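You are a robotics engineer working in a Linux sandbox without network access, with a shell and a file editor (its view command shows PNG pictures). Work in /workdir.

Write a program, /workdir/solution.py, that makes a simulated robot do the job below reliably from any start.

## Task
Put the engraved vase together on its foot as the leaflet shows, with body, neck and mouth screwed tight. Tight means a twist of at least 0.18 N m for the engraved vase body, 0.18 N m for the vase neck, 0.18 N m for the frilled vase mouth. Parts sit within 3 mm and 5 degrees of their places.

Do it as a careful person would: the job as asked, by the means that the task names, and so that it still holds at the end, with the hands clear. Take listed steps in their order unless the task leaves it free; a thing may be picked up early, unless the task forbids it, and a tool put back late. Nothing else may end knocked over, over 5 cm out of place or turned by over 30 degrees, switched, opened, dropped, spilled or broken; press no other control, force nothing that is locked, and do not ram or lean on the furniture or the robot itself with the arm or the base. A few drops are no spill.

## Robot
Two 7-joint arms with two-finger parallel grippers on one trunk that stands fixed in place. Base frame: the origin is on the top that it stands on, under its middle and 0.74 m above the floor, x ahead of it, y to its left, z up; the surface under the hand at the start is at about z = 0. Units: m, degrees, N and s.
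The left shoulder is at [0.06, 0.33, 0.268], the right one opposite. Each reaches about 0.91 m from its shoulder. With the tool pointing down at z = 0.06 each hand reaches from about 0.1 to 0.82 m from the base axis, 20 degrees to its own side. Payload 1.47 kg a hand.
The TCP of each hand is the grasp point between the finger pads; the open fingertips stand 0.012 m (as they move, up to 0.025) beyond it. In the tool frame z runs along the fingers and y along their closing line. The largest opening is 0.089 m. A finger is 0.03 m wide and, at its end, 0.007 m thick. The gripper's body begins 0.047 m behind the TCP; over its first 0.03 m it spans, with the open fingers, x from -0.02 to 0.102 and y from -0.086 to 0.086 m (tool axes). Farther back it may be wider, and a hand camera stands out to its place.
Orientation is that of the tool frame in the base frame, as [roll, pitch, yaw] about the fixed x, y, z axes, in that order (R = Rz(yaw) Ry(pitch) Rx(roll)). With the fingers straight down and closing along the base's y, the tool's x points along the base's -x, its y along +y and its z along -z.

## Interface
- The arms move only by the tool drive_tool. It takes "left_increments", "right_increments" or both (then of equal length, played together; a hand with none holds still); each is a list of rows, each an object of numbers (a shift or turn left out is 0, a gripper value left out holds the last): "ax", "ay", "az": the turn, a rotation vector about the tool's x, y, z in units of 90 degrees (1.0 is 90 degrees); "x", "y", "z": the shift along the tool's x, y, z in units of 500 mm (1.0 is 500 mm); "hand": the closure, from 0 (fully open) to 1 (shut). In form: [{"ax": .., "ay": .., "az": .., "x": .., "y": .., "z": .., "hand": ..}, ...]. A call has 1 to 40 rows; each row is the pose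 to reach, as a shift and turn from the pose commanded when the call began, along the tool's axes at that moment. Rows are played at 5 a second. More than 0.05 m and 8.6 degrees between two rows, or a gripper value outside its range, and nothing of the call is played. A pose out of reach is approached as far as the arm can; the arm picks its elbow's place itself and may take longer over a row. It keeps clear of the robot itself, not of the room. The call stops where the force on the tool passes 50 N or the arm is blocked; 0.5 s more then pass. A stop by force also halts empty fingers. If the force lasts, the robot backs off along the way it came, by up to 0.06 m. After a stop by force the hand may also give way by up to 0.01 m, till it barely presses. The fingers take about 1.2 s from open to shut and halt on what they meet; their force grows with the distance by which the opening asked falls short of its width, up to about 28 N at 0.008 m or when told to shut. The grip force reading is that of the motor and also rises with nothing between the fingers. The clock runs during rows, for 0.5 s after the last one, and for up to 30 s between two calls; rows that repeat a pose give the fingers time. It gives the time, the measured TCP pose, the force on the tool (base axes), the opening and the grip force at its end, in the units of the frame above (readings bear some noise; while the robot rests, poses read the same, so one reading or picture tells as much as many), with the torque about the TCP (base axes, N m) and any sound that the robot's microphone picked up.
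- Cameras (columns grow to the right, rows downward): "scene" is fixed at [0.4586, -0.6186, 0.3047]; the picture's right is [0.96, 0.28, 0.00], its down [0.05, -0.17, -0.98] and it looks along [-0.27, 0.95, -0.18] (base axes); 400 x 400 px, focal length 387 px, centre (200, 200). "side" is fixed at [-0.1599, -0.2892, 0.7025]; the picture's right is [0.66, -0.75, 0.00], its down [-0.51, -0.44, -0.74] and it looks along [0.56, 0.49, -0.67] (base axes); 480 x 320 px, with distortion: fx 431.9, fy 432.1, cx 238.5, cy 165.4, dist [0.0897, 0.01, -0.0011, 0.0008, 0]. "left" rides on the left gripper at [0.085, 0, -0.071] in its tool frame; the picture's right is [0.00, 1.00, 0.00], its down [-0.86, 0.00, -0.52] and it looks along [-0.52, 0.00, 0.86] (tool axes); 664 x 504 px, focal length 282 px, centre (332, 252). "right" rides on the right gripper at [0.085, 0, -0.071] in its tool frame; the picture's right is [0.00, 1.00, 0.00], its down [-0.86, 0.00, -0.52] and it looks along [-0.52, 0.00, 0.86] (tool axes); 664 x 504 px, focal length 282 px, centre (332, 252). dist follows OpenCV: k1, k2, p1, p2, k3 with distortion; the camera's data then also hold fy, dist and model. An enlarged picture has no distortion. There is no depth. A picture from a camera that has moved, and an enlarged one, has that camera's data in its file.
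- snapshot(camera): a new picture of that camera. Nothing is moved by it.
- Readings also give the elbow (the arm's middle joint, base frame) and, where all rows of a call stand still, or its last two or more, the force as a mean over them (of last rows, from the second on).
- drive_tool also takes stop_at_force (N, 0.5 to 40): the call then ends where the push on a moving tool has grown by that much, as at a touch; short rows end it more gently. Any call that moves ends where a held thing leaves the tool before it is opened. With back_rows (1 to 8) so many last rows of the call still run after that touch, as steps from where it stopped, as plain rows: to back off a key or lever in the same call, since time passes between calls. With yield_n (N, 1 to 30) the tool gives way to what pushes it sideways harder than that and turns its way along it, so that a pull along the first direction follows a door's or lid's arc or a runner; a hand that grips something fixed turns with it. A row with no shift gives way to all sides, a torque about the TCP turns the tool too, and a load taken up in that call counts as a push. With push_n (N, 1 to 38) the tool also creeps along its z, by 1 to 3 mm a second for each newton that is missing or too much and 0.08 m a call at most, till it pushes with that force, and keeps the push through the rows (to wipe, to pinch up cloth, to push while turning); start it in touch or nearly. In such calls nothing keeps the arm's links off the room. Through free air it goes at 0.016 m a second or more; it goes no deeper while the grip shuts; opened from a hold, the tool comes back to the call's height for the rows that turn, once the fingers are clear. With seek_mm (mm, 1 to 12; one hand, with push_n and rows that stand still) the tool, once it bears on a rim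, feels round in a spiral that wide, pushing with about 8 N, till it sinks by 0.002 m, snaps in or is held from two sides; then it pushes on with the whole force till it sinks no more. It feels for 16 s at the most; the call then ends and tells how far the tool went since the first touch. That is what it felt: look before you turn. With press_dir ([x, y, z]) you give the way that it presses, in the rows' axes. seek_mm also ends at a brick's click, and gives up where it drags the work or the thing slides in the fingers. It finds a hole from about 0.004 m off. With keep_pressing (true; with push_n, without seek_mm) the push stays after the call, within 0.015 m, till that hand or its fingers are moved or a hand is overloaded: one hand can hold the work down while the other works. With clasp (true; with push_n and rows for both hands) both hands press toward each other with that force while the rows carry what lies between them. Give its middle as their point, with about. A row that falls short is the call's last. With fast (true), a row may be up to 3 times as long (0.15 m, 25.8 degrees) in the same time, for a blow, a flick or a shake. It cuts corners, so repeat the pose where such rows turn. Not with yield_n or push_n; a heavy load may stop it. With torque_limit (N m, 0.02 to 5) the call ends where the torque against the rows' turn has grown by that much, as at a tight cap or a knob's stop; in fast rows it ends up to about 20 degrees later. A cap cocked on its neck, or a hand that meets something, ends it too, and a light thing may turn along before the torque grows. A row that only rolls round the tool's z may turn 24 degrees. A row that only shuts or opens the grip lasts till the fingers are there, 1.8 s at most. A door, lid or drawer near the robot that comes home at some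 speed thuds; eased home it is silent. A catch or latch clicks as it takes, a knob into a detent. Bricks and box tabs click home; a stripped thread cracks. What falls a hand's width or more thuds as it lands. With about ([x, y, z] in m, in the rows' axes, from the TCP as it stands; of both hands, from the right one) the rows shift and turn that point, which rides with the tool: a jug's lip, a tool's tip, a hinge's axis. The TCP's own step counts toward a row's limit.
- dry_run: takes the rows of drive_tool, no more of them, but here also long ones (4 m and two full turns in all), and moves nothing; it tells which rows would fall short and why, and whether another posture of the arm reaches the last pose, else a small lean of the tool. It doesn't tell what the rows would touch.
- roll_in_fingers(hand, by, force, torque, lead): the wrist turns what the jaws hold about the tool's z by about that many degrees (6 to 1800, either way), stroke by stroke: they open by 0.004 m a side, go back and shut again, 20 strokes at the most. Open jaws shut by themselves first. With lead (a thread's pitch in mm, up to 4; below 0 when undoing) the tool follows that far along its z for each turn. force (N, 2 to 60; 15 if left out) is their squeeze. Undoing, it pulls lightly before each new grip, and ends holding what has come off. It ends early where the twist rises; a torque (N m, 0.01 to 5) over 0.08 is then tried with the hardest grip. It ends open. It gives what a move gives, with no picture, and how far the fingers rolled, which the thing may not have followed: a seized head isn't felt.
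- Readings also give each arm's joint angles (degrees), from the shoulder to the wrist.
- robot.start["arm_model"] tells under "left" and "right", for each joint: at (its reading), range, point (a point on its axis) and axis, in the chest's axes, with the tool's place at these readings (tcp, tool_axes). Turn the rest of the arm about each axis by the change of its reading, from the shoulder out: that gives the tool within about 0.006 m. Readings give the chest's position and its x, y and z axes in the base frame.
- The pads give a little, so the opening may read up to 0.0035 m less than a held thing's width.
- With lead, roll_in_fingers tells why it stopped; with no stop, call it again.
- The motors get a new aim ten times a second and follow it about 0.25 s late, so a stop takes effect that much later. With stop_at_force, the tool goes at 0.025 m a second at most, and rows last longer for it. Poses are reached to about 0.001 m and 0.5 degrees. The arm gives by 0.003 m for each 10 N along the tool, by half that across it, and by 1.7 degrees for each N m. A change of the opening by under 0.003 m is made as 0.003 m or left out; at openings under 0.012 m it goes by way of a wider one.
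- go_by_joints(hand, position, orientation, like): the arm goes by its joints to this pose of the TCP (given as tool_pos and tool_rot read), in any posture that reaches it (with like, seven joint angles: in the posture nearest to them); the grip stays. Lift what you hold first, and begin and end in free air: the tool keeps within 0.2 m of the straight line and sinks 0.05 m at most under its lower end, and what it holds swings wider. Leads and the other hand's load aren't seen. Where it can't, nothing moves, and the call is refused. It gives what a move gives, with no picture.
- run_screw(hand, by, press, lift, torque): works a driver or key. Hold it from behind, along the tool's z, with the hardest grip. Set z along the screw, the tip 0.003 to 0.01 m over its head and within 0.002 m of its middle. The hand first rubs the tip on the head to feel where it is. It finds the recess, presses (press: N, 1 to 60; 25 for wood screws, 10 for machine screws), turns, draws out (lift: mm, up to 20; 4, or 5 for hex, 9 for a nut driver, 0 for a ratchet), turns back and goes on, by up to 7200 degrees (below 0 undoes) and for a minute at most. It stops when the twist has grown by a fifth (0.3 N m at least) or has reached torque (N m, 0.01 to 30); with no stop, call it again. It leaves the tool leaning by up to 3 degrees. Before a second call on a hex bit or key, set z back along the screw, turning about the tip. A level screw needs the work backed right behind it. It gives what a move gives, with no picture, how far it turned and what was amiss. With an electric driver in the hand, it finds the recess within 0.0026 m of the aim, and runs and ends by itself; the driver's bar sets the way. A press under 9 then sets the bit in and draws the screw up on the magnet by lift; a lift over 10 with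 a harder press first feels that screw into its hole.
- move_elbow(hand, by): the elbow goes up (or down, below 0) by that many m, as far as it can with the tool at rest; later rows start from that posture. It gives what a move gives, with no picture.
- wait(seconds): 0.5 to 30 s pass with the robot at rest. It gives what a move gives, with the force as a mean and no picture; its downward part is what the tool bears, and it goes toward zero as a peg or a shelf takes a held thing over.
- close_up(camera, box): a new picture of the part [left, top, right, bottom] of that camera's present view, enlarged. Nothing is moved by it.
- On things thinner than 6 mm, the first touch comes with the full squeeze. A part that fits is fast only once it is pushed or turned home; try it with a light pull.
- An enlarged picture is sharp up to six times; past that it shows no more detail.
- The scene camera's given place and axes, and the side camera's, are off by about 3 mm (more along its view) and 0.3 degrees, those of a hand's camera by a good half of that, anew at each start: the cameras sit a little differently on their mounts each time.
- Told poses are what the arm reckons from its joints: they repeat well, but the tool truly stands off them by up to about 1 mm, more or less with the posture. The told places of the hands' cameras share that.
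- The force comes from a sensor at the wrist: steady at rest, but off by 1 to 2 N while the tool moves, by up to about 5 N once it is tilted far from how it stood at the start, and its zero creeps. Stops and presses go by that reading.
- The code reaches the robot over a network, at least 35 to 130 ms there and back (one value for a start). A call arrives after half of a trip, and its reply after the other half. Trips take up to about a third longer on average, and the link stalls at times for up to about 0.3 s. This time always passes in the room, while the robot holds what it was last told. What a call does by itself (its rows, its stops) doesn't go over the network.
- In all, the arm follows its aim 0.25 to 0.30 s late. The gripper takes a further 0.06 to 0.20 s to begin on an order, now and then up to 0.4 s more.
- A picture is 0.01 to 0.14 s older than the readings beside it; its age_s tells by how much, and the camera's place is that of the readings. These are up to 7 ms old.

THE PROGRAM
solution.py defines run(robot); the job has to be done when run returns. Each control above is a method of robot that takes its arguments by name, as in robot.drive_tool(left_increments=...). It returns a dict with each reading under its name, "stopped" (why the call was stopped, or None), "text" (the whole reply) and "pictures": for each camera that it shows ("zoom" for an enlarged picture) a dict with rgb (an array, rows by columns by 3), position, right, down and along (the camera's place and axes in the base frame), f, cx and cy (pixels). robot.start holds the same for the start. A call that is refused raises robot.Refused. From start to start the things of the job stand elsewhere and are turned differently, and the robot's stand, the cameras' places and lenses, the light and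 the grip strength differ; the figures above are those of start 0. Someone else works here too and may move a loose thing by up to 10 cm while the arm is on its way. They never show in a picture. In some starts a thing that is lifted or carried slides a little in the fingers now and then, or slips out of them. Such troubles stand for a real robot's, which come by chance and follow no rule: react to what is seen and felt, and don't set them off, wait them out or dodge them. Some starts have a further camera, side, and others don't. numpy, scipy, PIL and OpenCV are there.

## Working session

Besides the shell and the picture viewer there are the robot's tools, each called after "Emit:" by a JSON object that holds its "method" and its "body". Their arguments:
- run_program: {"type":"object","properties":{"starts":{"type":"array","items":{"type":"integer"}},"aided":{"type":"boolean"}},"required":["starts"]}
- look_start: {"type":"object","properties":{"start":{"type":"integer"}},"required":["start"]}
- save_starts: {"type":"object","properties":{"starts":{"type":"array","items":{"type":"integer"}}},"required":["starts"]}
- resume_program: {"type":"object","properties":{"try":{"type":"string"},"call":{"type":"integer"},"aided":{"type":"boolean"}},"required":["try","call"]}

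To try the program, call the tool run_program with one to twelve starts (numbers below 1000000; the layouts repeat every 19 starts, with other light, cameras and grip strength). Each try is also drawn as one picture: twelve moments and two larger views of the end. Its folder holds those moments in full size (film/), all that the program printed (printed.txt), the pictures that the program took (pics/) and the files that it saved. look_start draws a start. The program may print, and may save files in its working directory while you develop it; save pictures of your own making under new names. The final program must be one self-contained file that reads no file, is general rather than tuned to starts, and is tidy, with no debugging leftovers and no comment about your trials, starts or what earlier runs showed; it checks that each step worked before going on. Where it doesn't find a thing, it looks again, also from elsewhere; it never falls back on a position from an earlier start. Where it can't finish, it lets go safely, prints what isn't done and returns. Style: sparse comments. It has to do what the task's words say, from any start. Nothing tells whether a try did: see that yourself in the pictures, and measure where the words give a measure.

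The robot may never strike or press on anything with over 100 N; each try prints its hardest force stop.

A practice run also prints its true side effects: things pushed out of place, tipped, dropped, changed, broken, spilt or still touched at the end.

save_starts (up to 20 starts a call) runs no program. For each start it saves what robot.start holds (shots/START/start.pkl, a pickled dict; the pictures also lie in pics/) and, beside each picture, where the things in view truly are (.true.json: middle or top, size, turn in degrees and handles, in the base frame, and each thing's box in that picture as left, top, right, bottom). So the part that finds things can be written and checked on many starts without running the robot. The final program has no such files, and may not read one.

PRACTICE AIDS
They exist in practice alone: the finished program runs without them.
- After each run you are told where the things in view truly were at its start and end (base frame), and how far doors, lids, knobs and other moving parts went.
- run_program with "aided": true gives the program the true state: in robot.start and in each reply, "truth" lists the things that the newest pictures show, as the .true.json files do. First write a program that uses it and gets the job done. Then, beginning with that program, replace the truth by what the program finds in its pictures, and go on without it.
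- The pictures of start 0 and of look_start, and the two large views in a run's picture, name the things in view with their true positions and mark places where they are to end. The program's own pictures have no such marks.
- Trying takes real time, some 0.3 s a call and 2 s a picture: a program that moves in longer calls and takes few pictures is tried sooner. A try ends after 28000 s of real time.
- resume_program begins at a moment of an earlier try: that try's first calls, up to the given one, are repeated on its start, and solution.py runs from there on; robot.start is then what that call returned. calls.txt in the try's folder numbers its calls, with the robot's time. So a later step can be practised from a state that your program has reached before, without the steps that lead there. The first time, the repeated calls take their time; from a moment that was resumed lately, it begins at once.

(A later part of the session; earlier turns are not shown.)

```bash
cd /workdir && ls && wc -l src/* && cat build.sh
```

```text
base.py
build.sh
dev
fk.sh
grid.py
kin.py
lg.sh
lib.py
mont.py
pics
runs
shape.py
shots
solution.py
src
src_020
src_021
src_ctx2
start0
tr.py
tw.py
v
   69 src/a_geom.py
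  179 src/b_parts.py
  119 src/c_kin.py
  321 src/d_arm.py
  212 src/e_view.py
   61 src/f_eye.py
  162 src/g_find.py
  328 src/h_hand.py
  406 src/i_build.py
 1857 total
#!/bin/bash
# usage: build.sh [dev tail files]
cd /workdir; cat src/*.py "$@" > solution.py; python3 -c "import ast;ast.parse(open('solution.py').read())"
```

```bash
cd /workdir && cat src/a_geom.py src/b_parts.py src/c_kin.py
```

```text
import cv2
import numpy as np
from scipy import ndimage
from scipy.sparse.csgraph import dijkstra
from scipy.spatial.transform import Rotation

UP = np.array([0.0, 0.0, 1.0])
FULL = 0.0888
HANDS = ("left", "right")
OTHER = {"left": "right", "right": "left"}
AREA = np.array([(-0.02, -0.46), (0.64, 0.68)])
LEAFLET_HALF = 0.21


# ---------------------------------------------------------------- geometry

def unit(v):
    v = np.asarray(v, float)
    return v / np.maximum(np.linalg.norm(v, axis=-1, keepdims=True), 1e-12)


def length(v):
    return float(np.linalg.norm(v))


def angle(a, b):
    return float(np.degrees(np.arccos(np.clip(unit(a) @ unit(b), -1, 1))))


def heading(degrees):
    return np.array([np.cos(np.radians(degrees)), np.sin(np.radians(degrees)), 0.0])


def bearing(v):
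    return float(np.degrees(np.arctan2(v[1], v[0])))


def turn(axis, degrees):
    return Rotation.from_rotvec(unit(axis) * np.radians(degrees)).as_matrix()


def align(a, b):
    """The smallest rotation that takes direction a to b."""
    axis = np.cross(a, b)
    return turn(axis if length(axis) > 1e-9 else frame(a)[:, 0], angle(a, b))


def frame(z, x=None):
    z = unit(z)
    x = np.eye(3)[np.argmin(np.abs(z))] if x is None else np.asarray(x, float)
    x = unit(x - z * (x @ z))
    return np.column_stack([x, np.cross(z, x), z])


def downward(yaw, tilt=0.0):
    """Tool pointing down, its camera looking towards yaw; tilt swings the fingers that way too."""
    R = frame(-UP, -heading(yaw))
    return turn(R[:, 1], -tilt) @ R


def fingertip(width):
    """How far the fingertips stand beyond the TCP at an opening."""
    return float(np.sqrt(0.055 ** 2 - (0.0355 - (FULL - width) / 2) ** 2) - 0.030)


def segment_distance(points, a, b):
    ab = b - a
    t = np.clip((points - a) @ ab / max(ab @ ab, 1e-12), 0, 1)
    return np.linalg.norm(points - a - t[..., None] * ab, axis=-1)


# ---------------------------------------------------------------- parts

class Pose:
    """The middle of a part's underside and the direction of its axis."""

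    def __init__(self, p, axis=UP):
        self.p, self.axis = np.array(p, float), unit(axis)

    def at(self, height):
        return self.p + height * self.axis

    def into(self, p, R):
        return Pose(R.T @ (self.p - p), R.T @ self.axis)

    def out_of(self, p, R):
        return Pose(p + R @ self.p, R @ self.axis)


class Part:
    """A turned part, given by its section: (radius, height) in mm, outwards from the underside."""

    CELL, BELOW = 0.00025, 200

    def __init__(self, name, section):
        self.name = name
        self.section = np.array(section, float) / 1000
        self.radius, self.height = self.section.max(0)
        run = unit(np.roll(self.section, -1, 0) - self.section)
        self.normals = np.c_[run[:, 1], -run[:, 0]]
        before = np.roll(run, 1, 0)
        self.bends = np.degrees(np.arctan2(before[:, 0] * run[:, 1] - before[:, 1] * run[:, 0], (before * run).sum(1)))
        solid = np.zeros((int(self.height / self.CELL) + 2 * self.BELOW, 320), np.uint8)
        cv2.fillPoly(solid, [np.round(16 * (self.section / self.CELL + [0, self.BELOW])).astype(np.int32)], 1, shift=4)
        self.field = (ndimage.distance_transform_edt(solid == 0) - ndimage.distance_transform_edt(solid)) * self.CELL

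    def distance(self, points, pose):
        d = points - pose.p
        z = d @ pose.axis
        row, col = z / self.CELL + self.BELOW, np.sqrt(np.maximum((d * d).sum(-1) - z * z, 0)) / self.CELL
        i, j = np.clip(row, 0, len(self.field) - 1), np.minimum(col, self.field.shape[1] - 1)
        near, beyond = self.field[np.round(i).astype(int), np.round(j).astype(int)], np.hypot(row - i, col - j)
        return near + 0.9 * beyond * self.CELL

    def balls(self, pose):
        """Balls (x, y, z, radius) that about cover the part."""
        balls = []
        for z in np.linspace(0.004, self.height - 0.004, 1 + int(np.ceil((self.height - 0.008) / 0.025))):
            r = max(0.004, self.radius_at(z) - 0.004)
            rim = frame(pose.axis) @ np.array([heading(a) for a in range(0, 360, 45)]).T
            balls += [(*point, 0.005) for point in pose.at(z) + r * rim.T]
        return np.array(balls)

    def radius_at(self, z):
        row = self.field[int(round(np.clip(z, 0.0005, self.height - 0.0005) / self.CELL)) + self.BELOW]
        return np.nonzero(row < 0)[0].max() * self.CELL

    def rims(self, pose):
        """Points on the circles of the section's corners."""
        spokes = np.array([heading(a) for a in range(0, 360, 30)]) @ frame(pose.axis).T
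        return np.concatenate([pose.at(z) + r * spokes for r, z in self.section])

    def aloft(self, pose):
        return self.rims(pose)[:, 2].min() > 0.005

    def rest_tilt(self, pose):
        return min(RESTS[self], key=lambda tilt: abs(tilt - angle(pose.axis, UP)))

    def rest_height(self, tilt):
        return float((self.section @ [np.sin(np.radians(tilt)), -np.cos(np.radians(tilt))]).max())

    def at_rest(self, spot, tilt=0.0, yaw=0.0):
        """The pose on the table with the middle over a spot."""
        axis = np.cos(np.radians(tilt)) * UP + np.sin(np.radians(tilt)) * heading(yaw)
        return Pose(np.r_[(spot - axis * self.height / 2)[:2], self.rest_height(tilt)], axis)

    def hides(self, pose, points, eye):
        """Which points lie behind this part as seen from eye."""
        rays = unit(eye - points)
        reach = np.hypot(self.radius, self.height / 2)
        middle = ((pose.at(self.height / 2) - points) * rays).sum(1)
        steps = middle[:, None] + np.arange(-reach, reach, 0.001)
        inside = self.distance(points[:, None] + steps[..., None] * rays[:, None], pose) < -1.1 * self.CELL
        return (inside & (steps > 0.001)).any(1)

    def edges(self, pose, eye, spacing):
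        """Points and tangents of the creases and the outline that face eye, and which are outline."""
        R = frame(pose.axis, eye - pose.p + 1e-9)
        far, _, high = R.T @ (eye - pose.p)
        points, tangents, outline = [], [], []
        for i, (r, z) in enumerate(self.section):
            normal, last = self.normals[i], self.normals[i - 1]
            if r > 0.001:
                count = max(12, int(2 * np.pi * r / spacing))
                a = (np.arange(count) + 0.5) * 2 * np.pi / count
                front, behind = (n[0] * (far * np.cos(a) - r) + n[1] * (high - z) > 0 for n in (normal, last))
                rim = (front != behind) & (self.bends[i] > 0)
                keep = rim | (front & behind & (abs(self.bends[i]) > 35))
                a = a[keep]
                points.append(np.c_[r * np.cos(a), r * np.sin(a), np.full(len(a), z)])
                tangents.append(np.c_[-np.sin(a), np.cos(a), 0 * a])
                outline.append(rim[keep])
            step = self.section[(i + 1) % len(self.section)] - (r, z)
            graze = (normal[0] * r + normal[1] * (z - high)) / (normal[0] * far + 1e-12)
            count = int(round(length(step) / spacing))
            if normal[0] > 0.05 and abs(graze) < 1 and count:
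                along = (r, z) + ((np.arange(count) + 0.5) / count)[:, None] * step
                for side in (-1, 1):
                    out = np.array([[graze, side * np.sqrt(1 - graze ** 2), 0], UP])
                    points.append(along @ out)
                    tangents.append(np.tile(unit(step) @ out, (count, 1)))
                    outline.append(np.ones(count, bool))
        return pose.p + np.concatenate(points) @ R.T, np.concatenate(tangents) @ R.T, np.concatenate(outline)


class Stack(Part):
    """The vase as far as it is built."""

    def __init__(self, parts):
        self.name, self.parts = "vase", parts
        self.section = np.concatenate([part.section + (0, SEAT[part]) for part in parts])
        self.radius, self.height = self.section.max(0)
        self.field = np.full((int(self.height / self.CELL) + 2 * self.BELOW + 1, 320), 0.05)
        for part in parts:
            rows = self.field[int(SEAT[part] / self.CELL):][:len(part.field)]
            np.minimum(rows, part.field, out=rows)

    def edges(self, pose, eye, spacing):
        each = [part.edges(Pose(pose.at(SEAT[part]), pose.axis), eye, spacing) for part in self.parts]
        return tuple(np.concatenate(arrays) for arrays in zip(*each))


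SECTIONS = {
    "vase foot": [
        (0, 0), (27.5, 0), (28.7, 0.7), (29.1, 2.2), (28.7, 3.7), (27.1, 4.5), (26.35, 8.1), (24.55, 12.2),
        (21.35, 16.1), (7.95, 16.1), (7.95, 36), (6.5, 38), (0, 38)],
    "wide bead ring": [
        (9.55, 0), (20.85, 0), (22.5, 2.4), (23, 5.5), (22.5, 8.6), (20.85, 11), (9.55, 11), (8.55, 10), (8.55, 1)],
    "engraved vase body": [
        (9.35, 0), (17.9, 0), (18.1, 13), (20.5, 38), (23.3, 70), (28.65, 116.6), (25.8, 116.6), (20, 60),
        (3.95, 60), (3.95, 154), (2.5, 156), (0, 156), (0, 12), (8.35, 12), (8.35, 1.1)],
    "vase shoulder": [
        (5.6, 0), (23.6, 0), (25.6, 2.8), (25.6, 5.5), (28.9, 5.5), (29.1, 9.1), (28.5, 13.65), (26.25, 18.6),
        (23.6, 22.15), (20.9, 24.8), (4.55, 24.8), (4.55, 1.1)],
    "reeded bead ring": [
        (5.55, 0), (18.1, 0), (19.5, 0.85), (19.9, 1.65), (19.9, 7.85), (19.5, 8.65), (18.1, 9.5), (5.55, 9.5),
        (4.55, 8.5), (4.55, 1)],
    "vase neck": [
        (5.35, 0), (17.45, 0), (15.9, 4.2), (14.3, 9.15), (13.15, 16.2), (12.75, 27), (3.97, 27), (3.97, 47),
        (2.5, 49), (0, 49), (0, 10), (4.3, 10), (4.3, 1.05)],
    "small bead ring": [
        (5.55, 0), (14.35, 0), (16.05, 2.6), (16.5, 5.5), (16.05, 8.4), (14.35, 11), (5.55, 11), (4.55, 10), (4.55, 1)],
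    "frilled vase mouth": [
        (5.35, 0), (12.55, 0), (12.15, 9.6), (13.5, 19.9), (15.8, 26.7), (18.85, 31.75), (23.35, 36.1), (28.8, 39),
        (28.7, 40), (22.6, 37.4), (18.2, 32.9), (14.7, 27.7), (12.3, 18.9), (0, 18.9), (0, 12), (4.3, 12), (4.3, 1.05)],
}
PARTS = [Part(name, section) for name, section in SECTIONS.items()]
FOOT, WIDE, BODY, SHOULDER, REEDED, NECK, SMALL, MOUTH = PARTS

# Height of each part's underside in the finished vase, and of the stud's tip that it goes onto.
SEAT = dict(zip(PARTS, np.cumsum([0, 16.1, 11, 111.4, 24.8, 9.5, 27, 11]) / 1000))
BEFORE = dict(zip(PARTS[1:], PARTS))
CARRIER = {WIDE: FOOT, BODY: FOOT, SHOULDER: BODY, REEDED: BODY, NECK: BODY, SMALL: NECK, MOUTH: NECK}
TIP = {part: SEAT[carrier] + carrier.height for part, carrier in CARRIER.items()}
BUILT = {part: Stack(PARTS[:i + 1]) if i else FOOT for i, part in enumerate(PARTS)}
BRASS = {FOOT: True, WIDE: True, SHOULDER: False, REEDED: True, SMALL: True, MOUTH: False}
PITCH = {BODY: 0.0015, NECK: 0.00125, MOUTH: 0.00125}
THREAD = 1080  # degrees from a thread's first touch to the seat
# Taken from above: the fingertips' height over the part's underside, and its width there.
TOP_GRIP = {FOOT: (0.020, 0.0159), WIDE: (0.002, 0.046), BODY: (0.097, 0.0574), SHOULDER: (0.0065, 0.0582),
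            REEDED: (0.002, 0.0398), NECK: (0.014, 0.0267), SMALL: (0.0022, 0.033), MOUTH: (0.026, 0.0584)}
BOTTOM_GRIP = {SHOULDER: (0.016, 0.0582), MOUTH: (0.011, 0.0251)}
# The tilts at which a part can rest on the table.
RESTS = {**dict.fromkeys([*PARTS, *BUILT.values()], (0,)), BODY: (0, 84.7), SHOULDER: (0, 180), NECK: (0, 99.9), MOUTH: (0, 66.9, 180)}
# Taken at a slant: the heights at which the pads may bear, and how deep between them that spot may lie.
HOLDS = {FOOT: ((0.026,), 0.006), WIDE: ((0.0055,), 0.004), BODY: ((0.045,), 0.014), SHOULDER: ((0.0095,), 0.007),
         REEDED: ((0.005,), 0.004), NECK: ((0.015, 0.017, 0.019, 0.021), 0.008), SMALL: ((0.0055,), 0.004),
         MOUTH: ((0.039,), 0.012)}


# ---------------------------------------------------------------- kinematics

def hand_balls(width):
    """Balls (x, y, z, radius) in the tool frame that cover the gripper at an opening."""
    tip = fingertip(width)
    balls = []
    for side in (-1, 1):
        for x in (-0.011, 0.0, 0.011):
            balls += [(x, side * (width / 2 + 0.004), tip - dz, 0.005) for dz in (0.004, 0.016, 0.030)]
        balls += [(0, side * (width / 2 + 0.009), tip - dz, 0.009) for dz in (0.016, 0.030)]
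        balls += [(0, side * (width / 2 + 0.012), tip - 0.045, 0.013),
                  (0, side * (width / 2 + 0.030), tip - 0.072, 0.016),
                  (0, side * 0.028, -0.070, 0.029), (0, side * 0.02, -0.115, 0.037)]
    balls += [(0, 0, -0.070, 0.027), (0, 0, -0.160, 0.045), (-0.042, 0, -0.100, 0.028),
              (0.085, 0, -0.077, 0.022), (0.055, 0, -0.100, 0.013)]
    return np.array(balls)


def rolled_balls(width):
    """Balls that cover the gripper at any roll."""
    balls = hand_balls(width)
    balls = balls[(balls[:, 0] >= 0) & (balls[:, 1] >= 0)]
    return np.vstack([np.c_[balls[:, :3] @ turn(UP, a), balls[:, 3]] for a in range(0, 360, 30)])


HAND_HULL = np.array([(0, -0.04, -0.005, 0.03), (0, 0.04, -0.005, 0.03), (0, -0.04, -0.06, 0.045), (0, 0.04, -0.06, 0.045),
                      (0, 0, -0.11, 0.07), (0, 0, -0.16, 0.045), (0.075, 0, -0.085, 0.035)])


class Chain:
    """One arm's joints, for batches of postures (radians)."""

    def __init__(self, model, chest):
        self.zero = np.radians(model["at"])
        self.limits = np.radians(model["range"])
        self.points = np.array(model["point"]) + chest
        self.axes = unit(model["axis"])
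        self.tcp = np.array(model["tcp"]) + chest
        self.tool = Rotation.from_matrix(np.array(model["tool_axes"]).T).as_matrix()
        self.shoulder = self.points[0]
        self.sense = float(np.sign(self.axes[0, 2]))
        self.roll_sense = float(np.sign(self.axes[6] @ self.tool[:, 2]))
        self.skew = np.array([np.cross(np.eye(3), a) for a in self.axes])

    def forward(self, q):
        q = np.atleast_2d(q)
        R, t = np.tile(np.eye(3), (len(q), 1, 1)), np.zeros((len(q), 3))
        points, axes = [], []
        for i, K in enumerate(self.skew):
            points.append(R @ self.points[i] + t)
            axes.append(R @ self.axes[i])
            a = (q[:, i] - self.zero[i])[:, None, None]
            R = R @ (np.eye(3) + np.sin(a) * K + (1 - np.cos(a)) * (K @ K))
            t = points[-1] - R @ self.points[i]
        return R @ self.tcp + t, R @ self.tool, np.stack(points, 1), np.stack(axes, 1)

    def jacobian(self, q):
        p, R, points, axes = self.forward(q)
        J = np.concatenate([np.cross(axes, p[:, None] - points), 0.3 * axes], 2)
        return p, R, J.transpose(0, 2, 1)

    def solve(self, p, R, q, rounds=30):
        """The postures next to q that reach the poses, and which of them do."""
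        q = np.array(np.atleast_2d(q))
        for _ in range(rounds):
            at, turned, J = self.jacobian(q)
            twist = Rotation.from_matrix(R @ turned.transpose(0, 2, 1)).as_rotvec()
            error = np.concatenate([p - at, 0.3 * twist], 1)
            miss = np.linalg.norm(error, axis=1)
            if miss.max() < 2e-5:
                break
            damping = (1e-5 + 0.02 * miss ** 2)[:, None, None] * np.eye(6)
            step = (J.transpose(0, 2, 1) @ np.linalg.solve(J @ J.transpose(0, 2, 1) + damping,
                                                           error[..., None]))[..., 0]
            q += step / np.maximum(1, np.abs(step).max(1, keepdims=True) / 0.5)
            q = np.clip(q, self.limits[:, 0] + 0.02, self.limits[:, 1] - 0.02)
        return q, miss < 3e-4

    def seeds(self, p, R):
        """Plain elbow-up postures to start the search for a pose from."""
        wrist = p - 0.25 * R[:, 2] - self.shoulder
        swing = np.arctan2(wrist[1], wrist[0])
        out = []
        for elbow in (0.0, -0.6, 0.6, -1.2, 1.2):
            q = np.array([self.sense * swing - 0.7 * elbow, -0.1, elbow, 2.2, 0.0, 1.0, 0.0])
            if np.hypot(*wrist[:2]) < 0.25:
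                q[1] = -0.7
            spin = np.arange(-2.5, 2.6, 0.5)
            options = np.array([np.r_[q[:4], roll, bend, last] for roll in (-1.2, 0.0, 1.2)
                                for bend in (0.4, 1.0, 1.6) for last in spin])
            fit = np.einsum("nij,ij->n", self.forward(options)[1], R) - 0.2 * np.abs(options[:, 4])
            out.append(options[np.argmax(fit)])
        return np.array(out)

    def room(self, q):
        """Angle left to the nearest joint limit."""
        return np.minimum(q - self.limits[:, 0], self.limits[:, 1] - q).min(-1)

    def strain(self, q):
        """How awkward the postures are."""
        q = np.atleast_2d(q)
        spare = np.minimum(q - self.limits[:, 0], self.limits[:, 1] - q)
        least = np.linalg.svd(self.jacobian(q)[2], compute_uv=False)[:, -1]
        return (6 * (np.maximum(0, 0.5 - spare) ** 2).sum(1) + 0.25 * q[:, 2] ** 2 + 0.1 * q[:, 4] ** 2
                + 0.02 * q[:, 6] ** 2 + 20 * np.maximum(0, 0.1 - least))

    def balls(self, q, tool_balls):
        """Centres (posture, ball, 3) and radii: upper arm 0-3, forearm 4-8, wrist 9-11, then the hand."""
        p, R, points, axes = self.forward(q)
        shoulder, upper, elbow, wrist = points[:, 1], points[:, 2], points[:, 3], points[:, 4]
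        fore = unit(axes[:, 4] * np.einsum("ni,ni->n", axes[:, 4], wrist - elbow)[:, None])
        centres = [shoulder + t * (upper - shoulder) for t in (0.0, 0.33, 0.66)] + [elbow]
        centres += [wrist - d * fore for d in (0.30, 0.23, 0.16, 0.08, 0.0)]
        centres += [points[:, 6] - d * R[:, :, 2] for d in (0.10, 0.055)] + [(wrist + points[:, 6]) / 2]
        radii = [0.085, 0.075, 0.065, 0.09, 0.075, 0.055, 0.06, 0.07, 0.075, 0.052, 0.047, 0.055]
        hand = p[:, None] + np.einsum("nij,bj->nbi", R, tool_balls[:, :3])
        return np.concatenate([np.stack(centres, 1), hand], 1), np.r_[radii, tool_balls[:, 3]]
```

```bash
cd /workdir && cat src/d_arm.py
```

```text
# ---------------------------------------------------------------- room and arms

class Trouble(Exception):
    """A step that did not work out."""


class NoWay(Trouble):
    """A move that was not begun."""


class VaseGone(Trouble):
    """The vase is not where it was last seen."""


class Room:
    """What the arms have to keep clear of."""

    STAND = [((0, 0, 0), (0, 0, 0.05), 0.058), ((0.05, 0, 0.098), (-0.11, 0, 0.098), 0.032),
             ((-0.01, 0, 0.1), (-0.17, 0, 0.75), 0.028)]

    def __init__(self):
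        self.poses = {}
        self.vase = FOOT
        self.leaflet = (np.array([0.48, 0.1, 0.0]), heading(0), 0.5)

    def built_up_to(self, part):
        self.poses[BUILT[part]] = self.poses.pop(self.vase)
        self.vase = BUILT[part]

    def lose(self, part, point):
        """Notes where a part that fell from a point is likely to be."""
        if part is not FOOT and length((point - self.poses[self.vase].p)[:2]) < 0.03:
            self.built_up_to(part)
        else:
            self.poses[part] = part.at_rest(point)

    def leaflet_distance(self, points):
        edge, back, half = self.leaflet
        d = points - edge
        slope = 0.85 * (d @ back) - 0.52 * d[..., 2]
        out = np.stack([-slope, np.abs(d @ np.cross(UP, back)) - half, d[..., 2] - 0.27, -(d @ back)], -1)
        return np.maximum(out.max(-1), np.linalg.norm(np.maximum(out[..., :3], 0), axis=-1) * 0.8 + np.minimum(out.max(-1), 0))

    def distance(self, points, skip=()):
        """Distance to everything but the table and the arms."""
        edge, back, half = self.leaflet
        x, y, z = np.moveaxis(points, -1, 0)
        beside_leaflet = np.max([0.59 - x, z - 0.45, half + 0.05 - np.abs((points - edge) @ np.cross(UP, back))], 0)
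        shelf = np.max([0.58 - x, y - 0.08, (1.23 - x - z) / np.sqrt(2)], 0)
        d = np.min([self.leaflet_distance(points), beside_leaflet, shelf, 0.74 - x], 0)
        for a, b, r in self.STAND:
            d = np.minimum(d, segment_distance(points, np.array(a, float), np.array(b, float)) - r)
        for part, pose in self.poses.items():
            if part not in skip:
                d = np.minimum(d, part.distance(points, pose))
        return d


# Extra room kept from each ball of the other arm, and what a turn of each joint counts on a route.
BERTH = np.r_[[0.045] * 4, [0.025] * 6, 0, 0.025, 0, 0, 0, 0, 0.025, 0, 0]
EFFORT = np.array([1.0, 1.3, 0.8, 1.0, 0.7, 0.7, 0.25])
TUCKED = [(-12, 0, 128, 0, 62), (-12, 0, 110, 0, 80), (-40, 0, 132, 0, 88)]  # joints 2 to 6


class Arm:
    def __init__(self, cell, name):
        self.cell, self.name = cell, name
        start = cell.robot.start
        self.chain = Chain(start["arm_model"][name], np.array(start["chest position"]))
        self.base = self.chain.shoulder * [1, 1, 0]
        self.park = np.radians([60 * np.sign(self.base[1]) * self.chain.sense, *TUCKED[0], 0])
        self.held = self.in_hand = self.held_width = None
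        self.way_out = None
        self.came_by = np.zeros((0, 7))
        self.eye = Eye(self)

    def read(self, key):
        return self.cell.state[f"{self.name}_{key}"]

    @property
    def other(self):
        return self.cell.arms[OTHER[self.name]]

    @property
    def q(self):
        return np.radians(self.read("joint angles"))

    @property
    def p(self):
        return np.array(self.read("tool_pos"))

    @property
    def R(self):
        return Rotation.from_euler("xyz", self.read("tool_rot"), degrees=True).as_matrix()

    @property
    def width(self):
        return self.read("grip_width")

    def tool_balls(self, width=None):
        balls = hand_balls(self.width if width is None else width)
        return np.vstack([balls, self.held.balls(self.in_hand)]) if self.held else balls

    def clearance(self, q, tool=None, skip=(), table=True, beside=None):
        """The least gap, for each posture, to the room, the other arm and the arm itself."""
        centres, radii = self.chain.balls(q, self.tool_balls() if tool is None else tool)
        gap = self.cell.room.distance(centres, skip) - radii
        gap = np.minimum(gap, centres[..., 2] - radii + (0 if table else 0.03) * (radii < 0.01))
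        for arm, first, radius in ((self, 7, 0.046), (self.other, 0, 0.048)):
            part = centres[:, first:]
            column = np.minimum(segment_distance(part, arm.base, arm.base + 0.25 * UP) - radius,
                                np.hypot(np.maximum(np.linalg.norm(part[..., :2] - arm.base[:2], axis=-1) - 0.064, 0),
                                         np.maximum(part[..., 2] - 0.012, 0)))
            gap[:, first:] = np.minimum(gap[:, first:], column - radii[first:])
        gap = gap.min(1)
        for near, far, slack in ((slice(0, 3), slice(9, None), 0.03), (slice(4, 8), slice(12, None), 0.025)):
            apart = np.linalg.norm(centres[:, near, None] - centres[:, None, far], axis=-1)
            gap = np.minimum(gap, (apart - radii[near, None] - radii[far]).min((1, 2)) + slack)
        theirs, their_radii = self.other.chain.balls(self.other.q if beside is None else beside, HAND_HULL)
        apart = np.linalg.norm(centres[:, :, None] - theirs[0], axis=-1)
        return np.minimum(gap, (apart - radii[:, None] - their_radii - BERTH).min((1, 2)))

    def plan(self, targets, back=0.0, tool=None, skip=(), least=0.003, beside=None):
        """Ways to reach targets (p, R, cost) from back (m) along the tool: (cost, index, posture there), best first."""
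        tool = self.tool_balls() if tool is None else tool
        beside = self.other.park if beside is None else beside
        index = [i for i, (p, R, _) in enumerate(targets) if length(p - self.chain.shoulder) < 0.95
                 and (self.cell.room.distance(p + tool[:, :3] @ R.T, skip) - tool[:, 3]).min() > least]
        if not index:
            return []
        seeds = [self.chain.seeds(*targets[i][:2]) for i in index]
        index = np.repeat(index, len(seeds[0]))
        p, R, cost = (np.array([targets[i][k] for i in index], float) for k in range(3))
        q, ok = self.chain.solve(p, R, np.concatenate(seeds))
        if not ok.any():
            return []
        index, p, R, cost, q = (v[ok] for v in (index, p, R, cost, q))
        trail, ok = self.track(q, [(p - d * R[:, :, 2], R) for d in np.linspace(0, back, 1 + int(np.ceil(back / 0.035)))])
        gap = np.min([self.clearance(q, tool, skip, False, beside) for q in trail.transpose(1, 0, 2)], 0)
        cost += np.maximum(self.chain.strain(trail[:, 0]), self.chain.strain(trail[:, -1]))
        cost += 150 * np.maximum(0, 0.015 - gap) + self.cell.whim * self.cell.random.random(len(targets))[index]
        return [(cost[k], index[k], trail[k, -1]) for k in np.argsort(cost) if ok[k] and gap[k] > least]

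    def take_up(self, ways, alone=True):
        """Travels to the first of the planned ways that it can get to, and gives its index."""
        if ways and alone:
            self.other.retire()
        ways = sorted(ways, key=lambda way: way[0] + 0.05 * length(way[2] - self.q))
        trouble = NoWay(f"out of the {self.name} arm's reach")
        tried = []
        for _, index, q in ways:
            if len(tried) < 6 and all(np.abs(q - other).max() > 0.3 for other in tried):
                tried.append(q)
                try:
                    self.travel(q)
                    return index
                except NoWay as error:
                    trouble = error
        raise trouble

    def retire(self):
        if np.abs(self.q - self.park).max() > 0.2:
            try:
                self.travel(self.park)
            except NoWay:
                self.other.travel(self.other.park)
                self.travel(self.park)

    def track(self, q, poses):
        """Follows poses from the postures q, as drive_tool would. Gives all postures met and who got through."""
        trail, alive = [], np.ones(len(q), bool)
        for p, R in poses:
            moved, ok = self.chain.solve(p, R, q, 10)
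            alive &= ok & (np.abs(moved - q).max(1) < 0.6) & (self.chain.room(moved) > 0.04)
            q = moved
            trail.append(q)
        return np.stack(trail, 1), alive

    def perches(self, q):
        """Postures with the tool raised and drawn back from where it is at q, or with the arm drawn in."""
        p, R = (v[0] for v in self.chain.forward(q)[:2])
        spots = np.array([p + up * UP - back * R[:, 2] for up in (0.04, 0.10, 0.17) for back in (0, 0.06)])
        found, ok = self.chain.solve(spots, R, np.tile(q, (len(spots), 1)))
        tucked = [np.r_[q[0] + 0.7 * q[2], np.radians(shape), q[6]] for shape in TUCKED]
        return np.vstack([found[ok], tucked])

    def route(self, goal):
        """Joint-space corners of a short, clear way to the goal."""
        start, random, tool = self.q, self.cell.random, self.tool_balls()

        def gaps(qs):
            centres, radii = self.chain.balls(qs, tool)
            return np.c_[self.clearance(qs, tool), (centres[:, 12:, 2] - radii[12:]).min(1) - 0.04]

        ends = gaps(np.array([start, goal]))

        def clear(qs):
            need = [gap - 0.002 + 0.05 * np.abs((qs - q) * EFFORT).max(1, keepdims=True) for q, gap in zip((start, goal), ends)]
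            return (gaps(qs) >= np.minimum(0.03, np.minimum(*need))).all(1)

        perches = np.vstack([self.perches(start), self.perches(goal), self.came_by])
        nodes = anchors = np.vstack([start, goal, perches[clear(perches)]])
        tested = {}
        for spread in (0.05, 0.15, 0.3, 0.5, 0.7):
            a, b = anchors[random.integers(len(anchors), size=(2, 90))]
            share = np.clip(random.random((90, 1)) + random.normal(0, 0.25, (90, 7)), 0, 1)
            extra = np.clip(a + share * (b - a) + random.normal(0, spread, (90, 7)), *(self.chain.limits + [0.06, -0.06]).T)
            nodes = np.vstack([nodes, extra[clear(extra)]])
            cost = np.linalg.norm((nodes[:, None] - nodes) * EFFORT, axis=-1)
            cost = cost + 0.15 * cost ** 2 + 0.12
            cost[len(anchors):] += 0.25
            for (i, j), ok in tested.items():
                cost[i, j], cost[j, i] = ok * cost[i, j], ok * cost[j, i]
            cost[0, 1] *= 0.01
            for _ in range(150):
                before = dijkstra(cost, indices=0, return_predecessors=True)[1]
                way = [1]
                while way[-1] > 0:
                    way.append(before[way[-1]])
                if way[-1] < 0:
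                    break
                for i, j in map(sorted, zip(way, way[1:])):
                    if (i, j) not in tested:
                        steps = 2 + int(np.abs(nodes[j] - nodes[i]).max() / 0.04)
                        tested[i, j] = clear(np.linspace(nodes[i], nodes[j], steps)).all()
                    if not tested[i, j]:
                        cost[i, j] = cost[j, i] = 0
                        cost[j] *= 1.1 if j >= len(anchors) else 1
                        break
                else:
                    return nodes[way[-2::-1]]
        raise NoWay(f"no clear way for the {self.name} arm")

    def travel(self, goal):
        """Goes by the joints to a posture, in legs short enough to be run as planned."""
        self.came_by = np.vstack([self.q, self.route(goal)])
        for corner in self.came_by[1:]:
            start = self.q
            for legs in range(1, 9):
                p = self.chain.forward(np.linspace(start, corner, 6 * legs + 1))[0]
                runs = [p[6 * i:6 * i + 7] for i in range(legs)]
                if all(segment_distance(run, run[0], run[-1]).max() < 0.07
                       and run[:, 2].min() > min(run[0, 2], run[-1, 2]) - 0.02 for run in runs):
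                    break
            for q in np.linspace(start, corner, legs + 1)[1:]:
                if np.abs(q - self.q).max() < 0.002:
                    continue
                p, R = (v[0] for v in self.chain.forward(q)[:2])
                self.cell.call("go_by_joints", hand=self.name, position=p.tolist(), like=np.degrees(q).tolist(),
                               orientation=Rotation.from_matrix(R).as_euler("xyz", degrees=True).tolist())
                if length(self.p - p) > 0.01:
                    raise Trouble(f"the {self.name} arm stopped on its way: {self.cell.state['stopped']}")

    def rows(self, shift, spin=(0, 0, 0), step=0.03, swing=7.0, width=None):
        """Rows for a straight shift (m) and turn (degrees) in the tool's axes."""
        n = int(np.clip(np.ceil(max(length(shift) / step, length(spin) / swing)), 1, 40))
        move = np.r_[np.asarray(shift) / 0.5, np.asarray(spin) / 90]
        rows = [dict(zip(("x", "y", "z", "ax", "ay", "az"), (move * (i + 1) / n).tolist())) for i in range(n)]
        if width is not None:
            for row in rows:
                row["hand"] = float(np.clip(1 - width / FULL, 0, 1))
        return rows

    def drive(self, rows, **options):
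        return self.cell.call("drive_tool", **{f"{self.name}_increments": rows}, **options)

    def line(self, p, R=None, step=0.03, width=None, **options):
        spin = np.zeros(3) if R is None else Rotation.from_matrix(self.R.T @ R).as_rotvec(degrees=True)
        return self.drive(self.rows(self.R.T @ (p - self.p), spin, step, width=width), **options)

    @property
    def wound(self):
        """The wrist's roll about the tool's z, in degrees from the middle of its range."""
        return self.chain.roll_sense * np.degrees(self.q[6])

    def roll(self, degrees, swing=20.0, advance=0.0, **options):
        return self.drive(self.rows((0, 0, advance), (0, 0, degrees), swing=swing), **options)

    def wind(self, degrees, **options):
        if abs(degrees - self.wound) > 3:
            self.roll(degrees - self.wound, **options)

    def jaws(self, width):
        self.drive(self.rows((0, 0, 0), width=width))
        return self.width

    def back_out(self):
        """Opens, unless it carries a part, and draws back from among the things."""
        if self.way_out:
            (opening, distance), self.way_out = self.way_out, None
            if not self.held:
                self.jaws(opening)
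            self.line(self.p - distance * self.R[:, 2])


class Cell:
    """The robot, its latest readings and what is known of the room."""

    def __init__(self, robot):
        self.robot, self.state = robot, dict(robot.start)
        self.room = Room()
        self.arms = {name: Arm(self, name) for name in HANDS}
        self.overviews = []
        self.turn_left = 0
        self.random = np.random.default_rng(0)
        self.whim = 0.0  # grows with each failure, so that other ways get tried

    def call(self, control, **arguments):
        try:
            reply = getattr(self.robot, control)(**arguments)
        except self.robot.Refused as refusal:
            raise NoWay(f"{control} was refused: {refusal}") from None
        self.state.update(reply)
        for arm in self.arms.values():
            if arm.held and (arm.width < arm.held_width - 0.005 or "left the tool" in (reply["stopped"] or "")):
                part, arm.held = arm.held, None
                self.room.lose(part, arm.in_hand.out_of(arm.p, arm.R).p)
                raise Trouble(f"the {part.name} slipped out of the fingers")
        return reply
```

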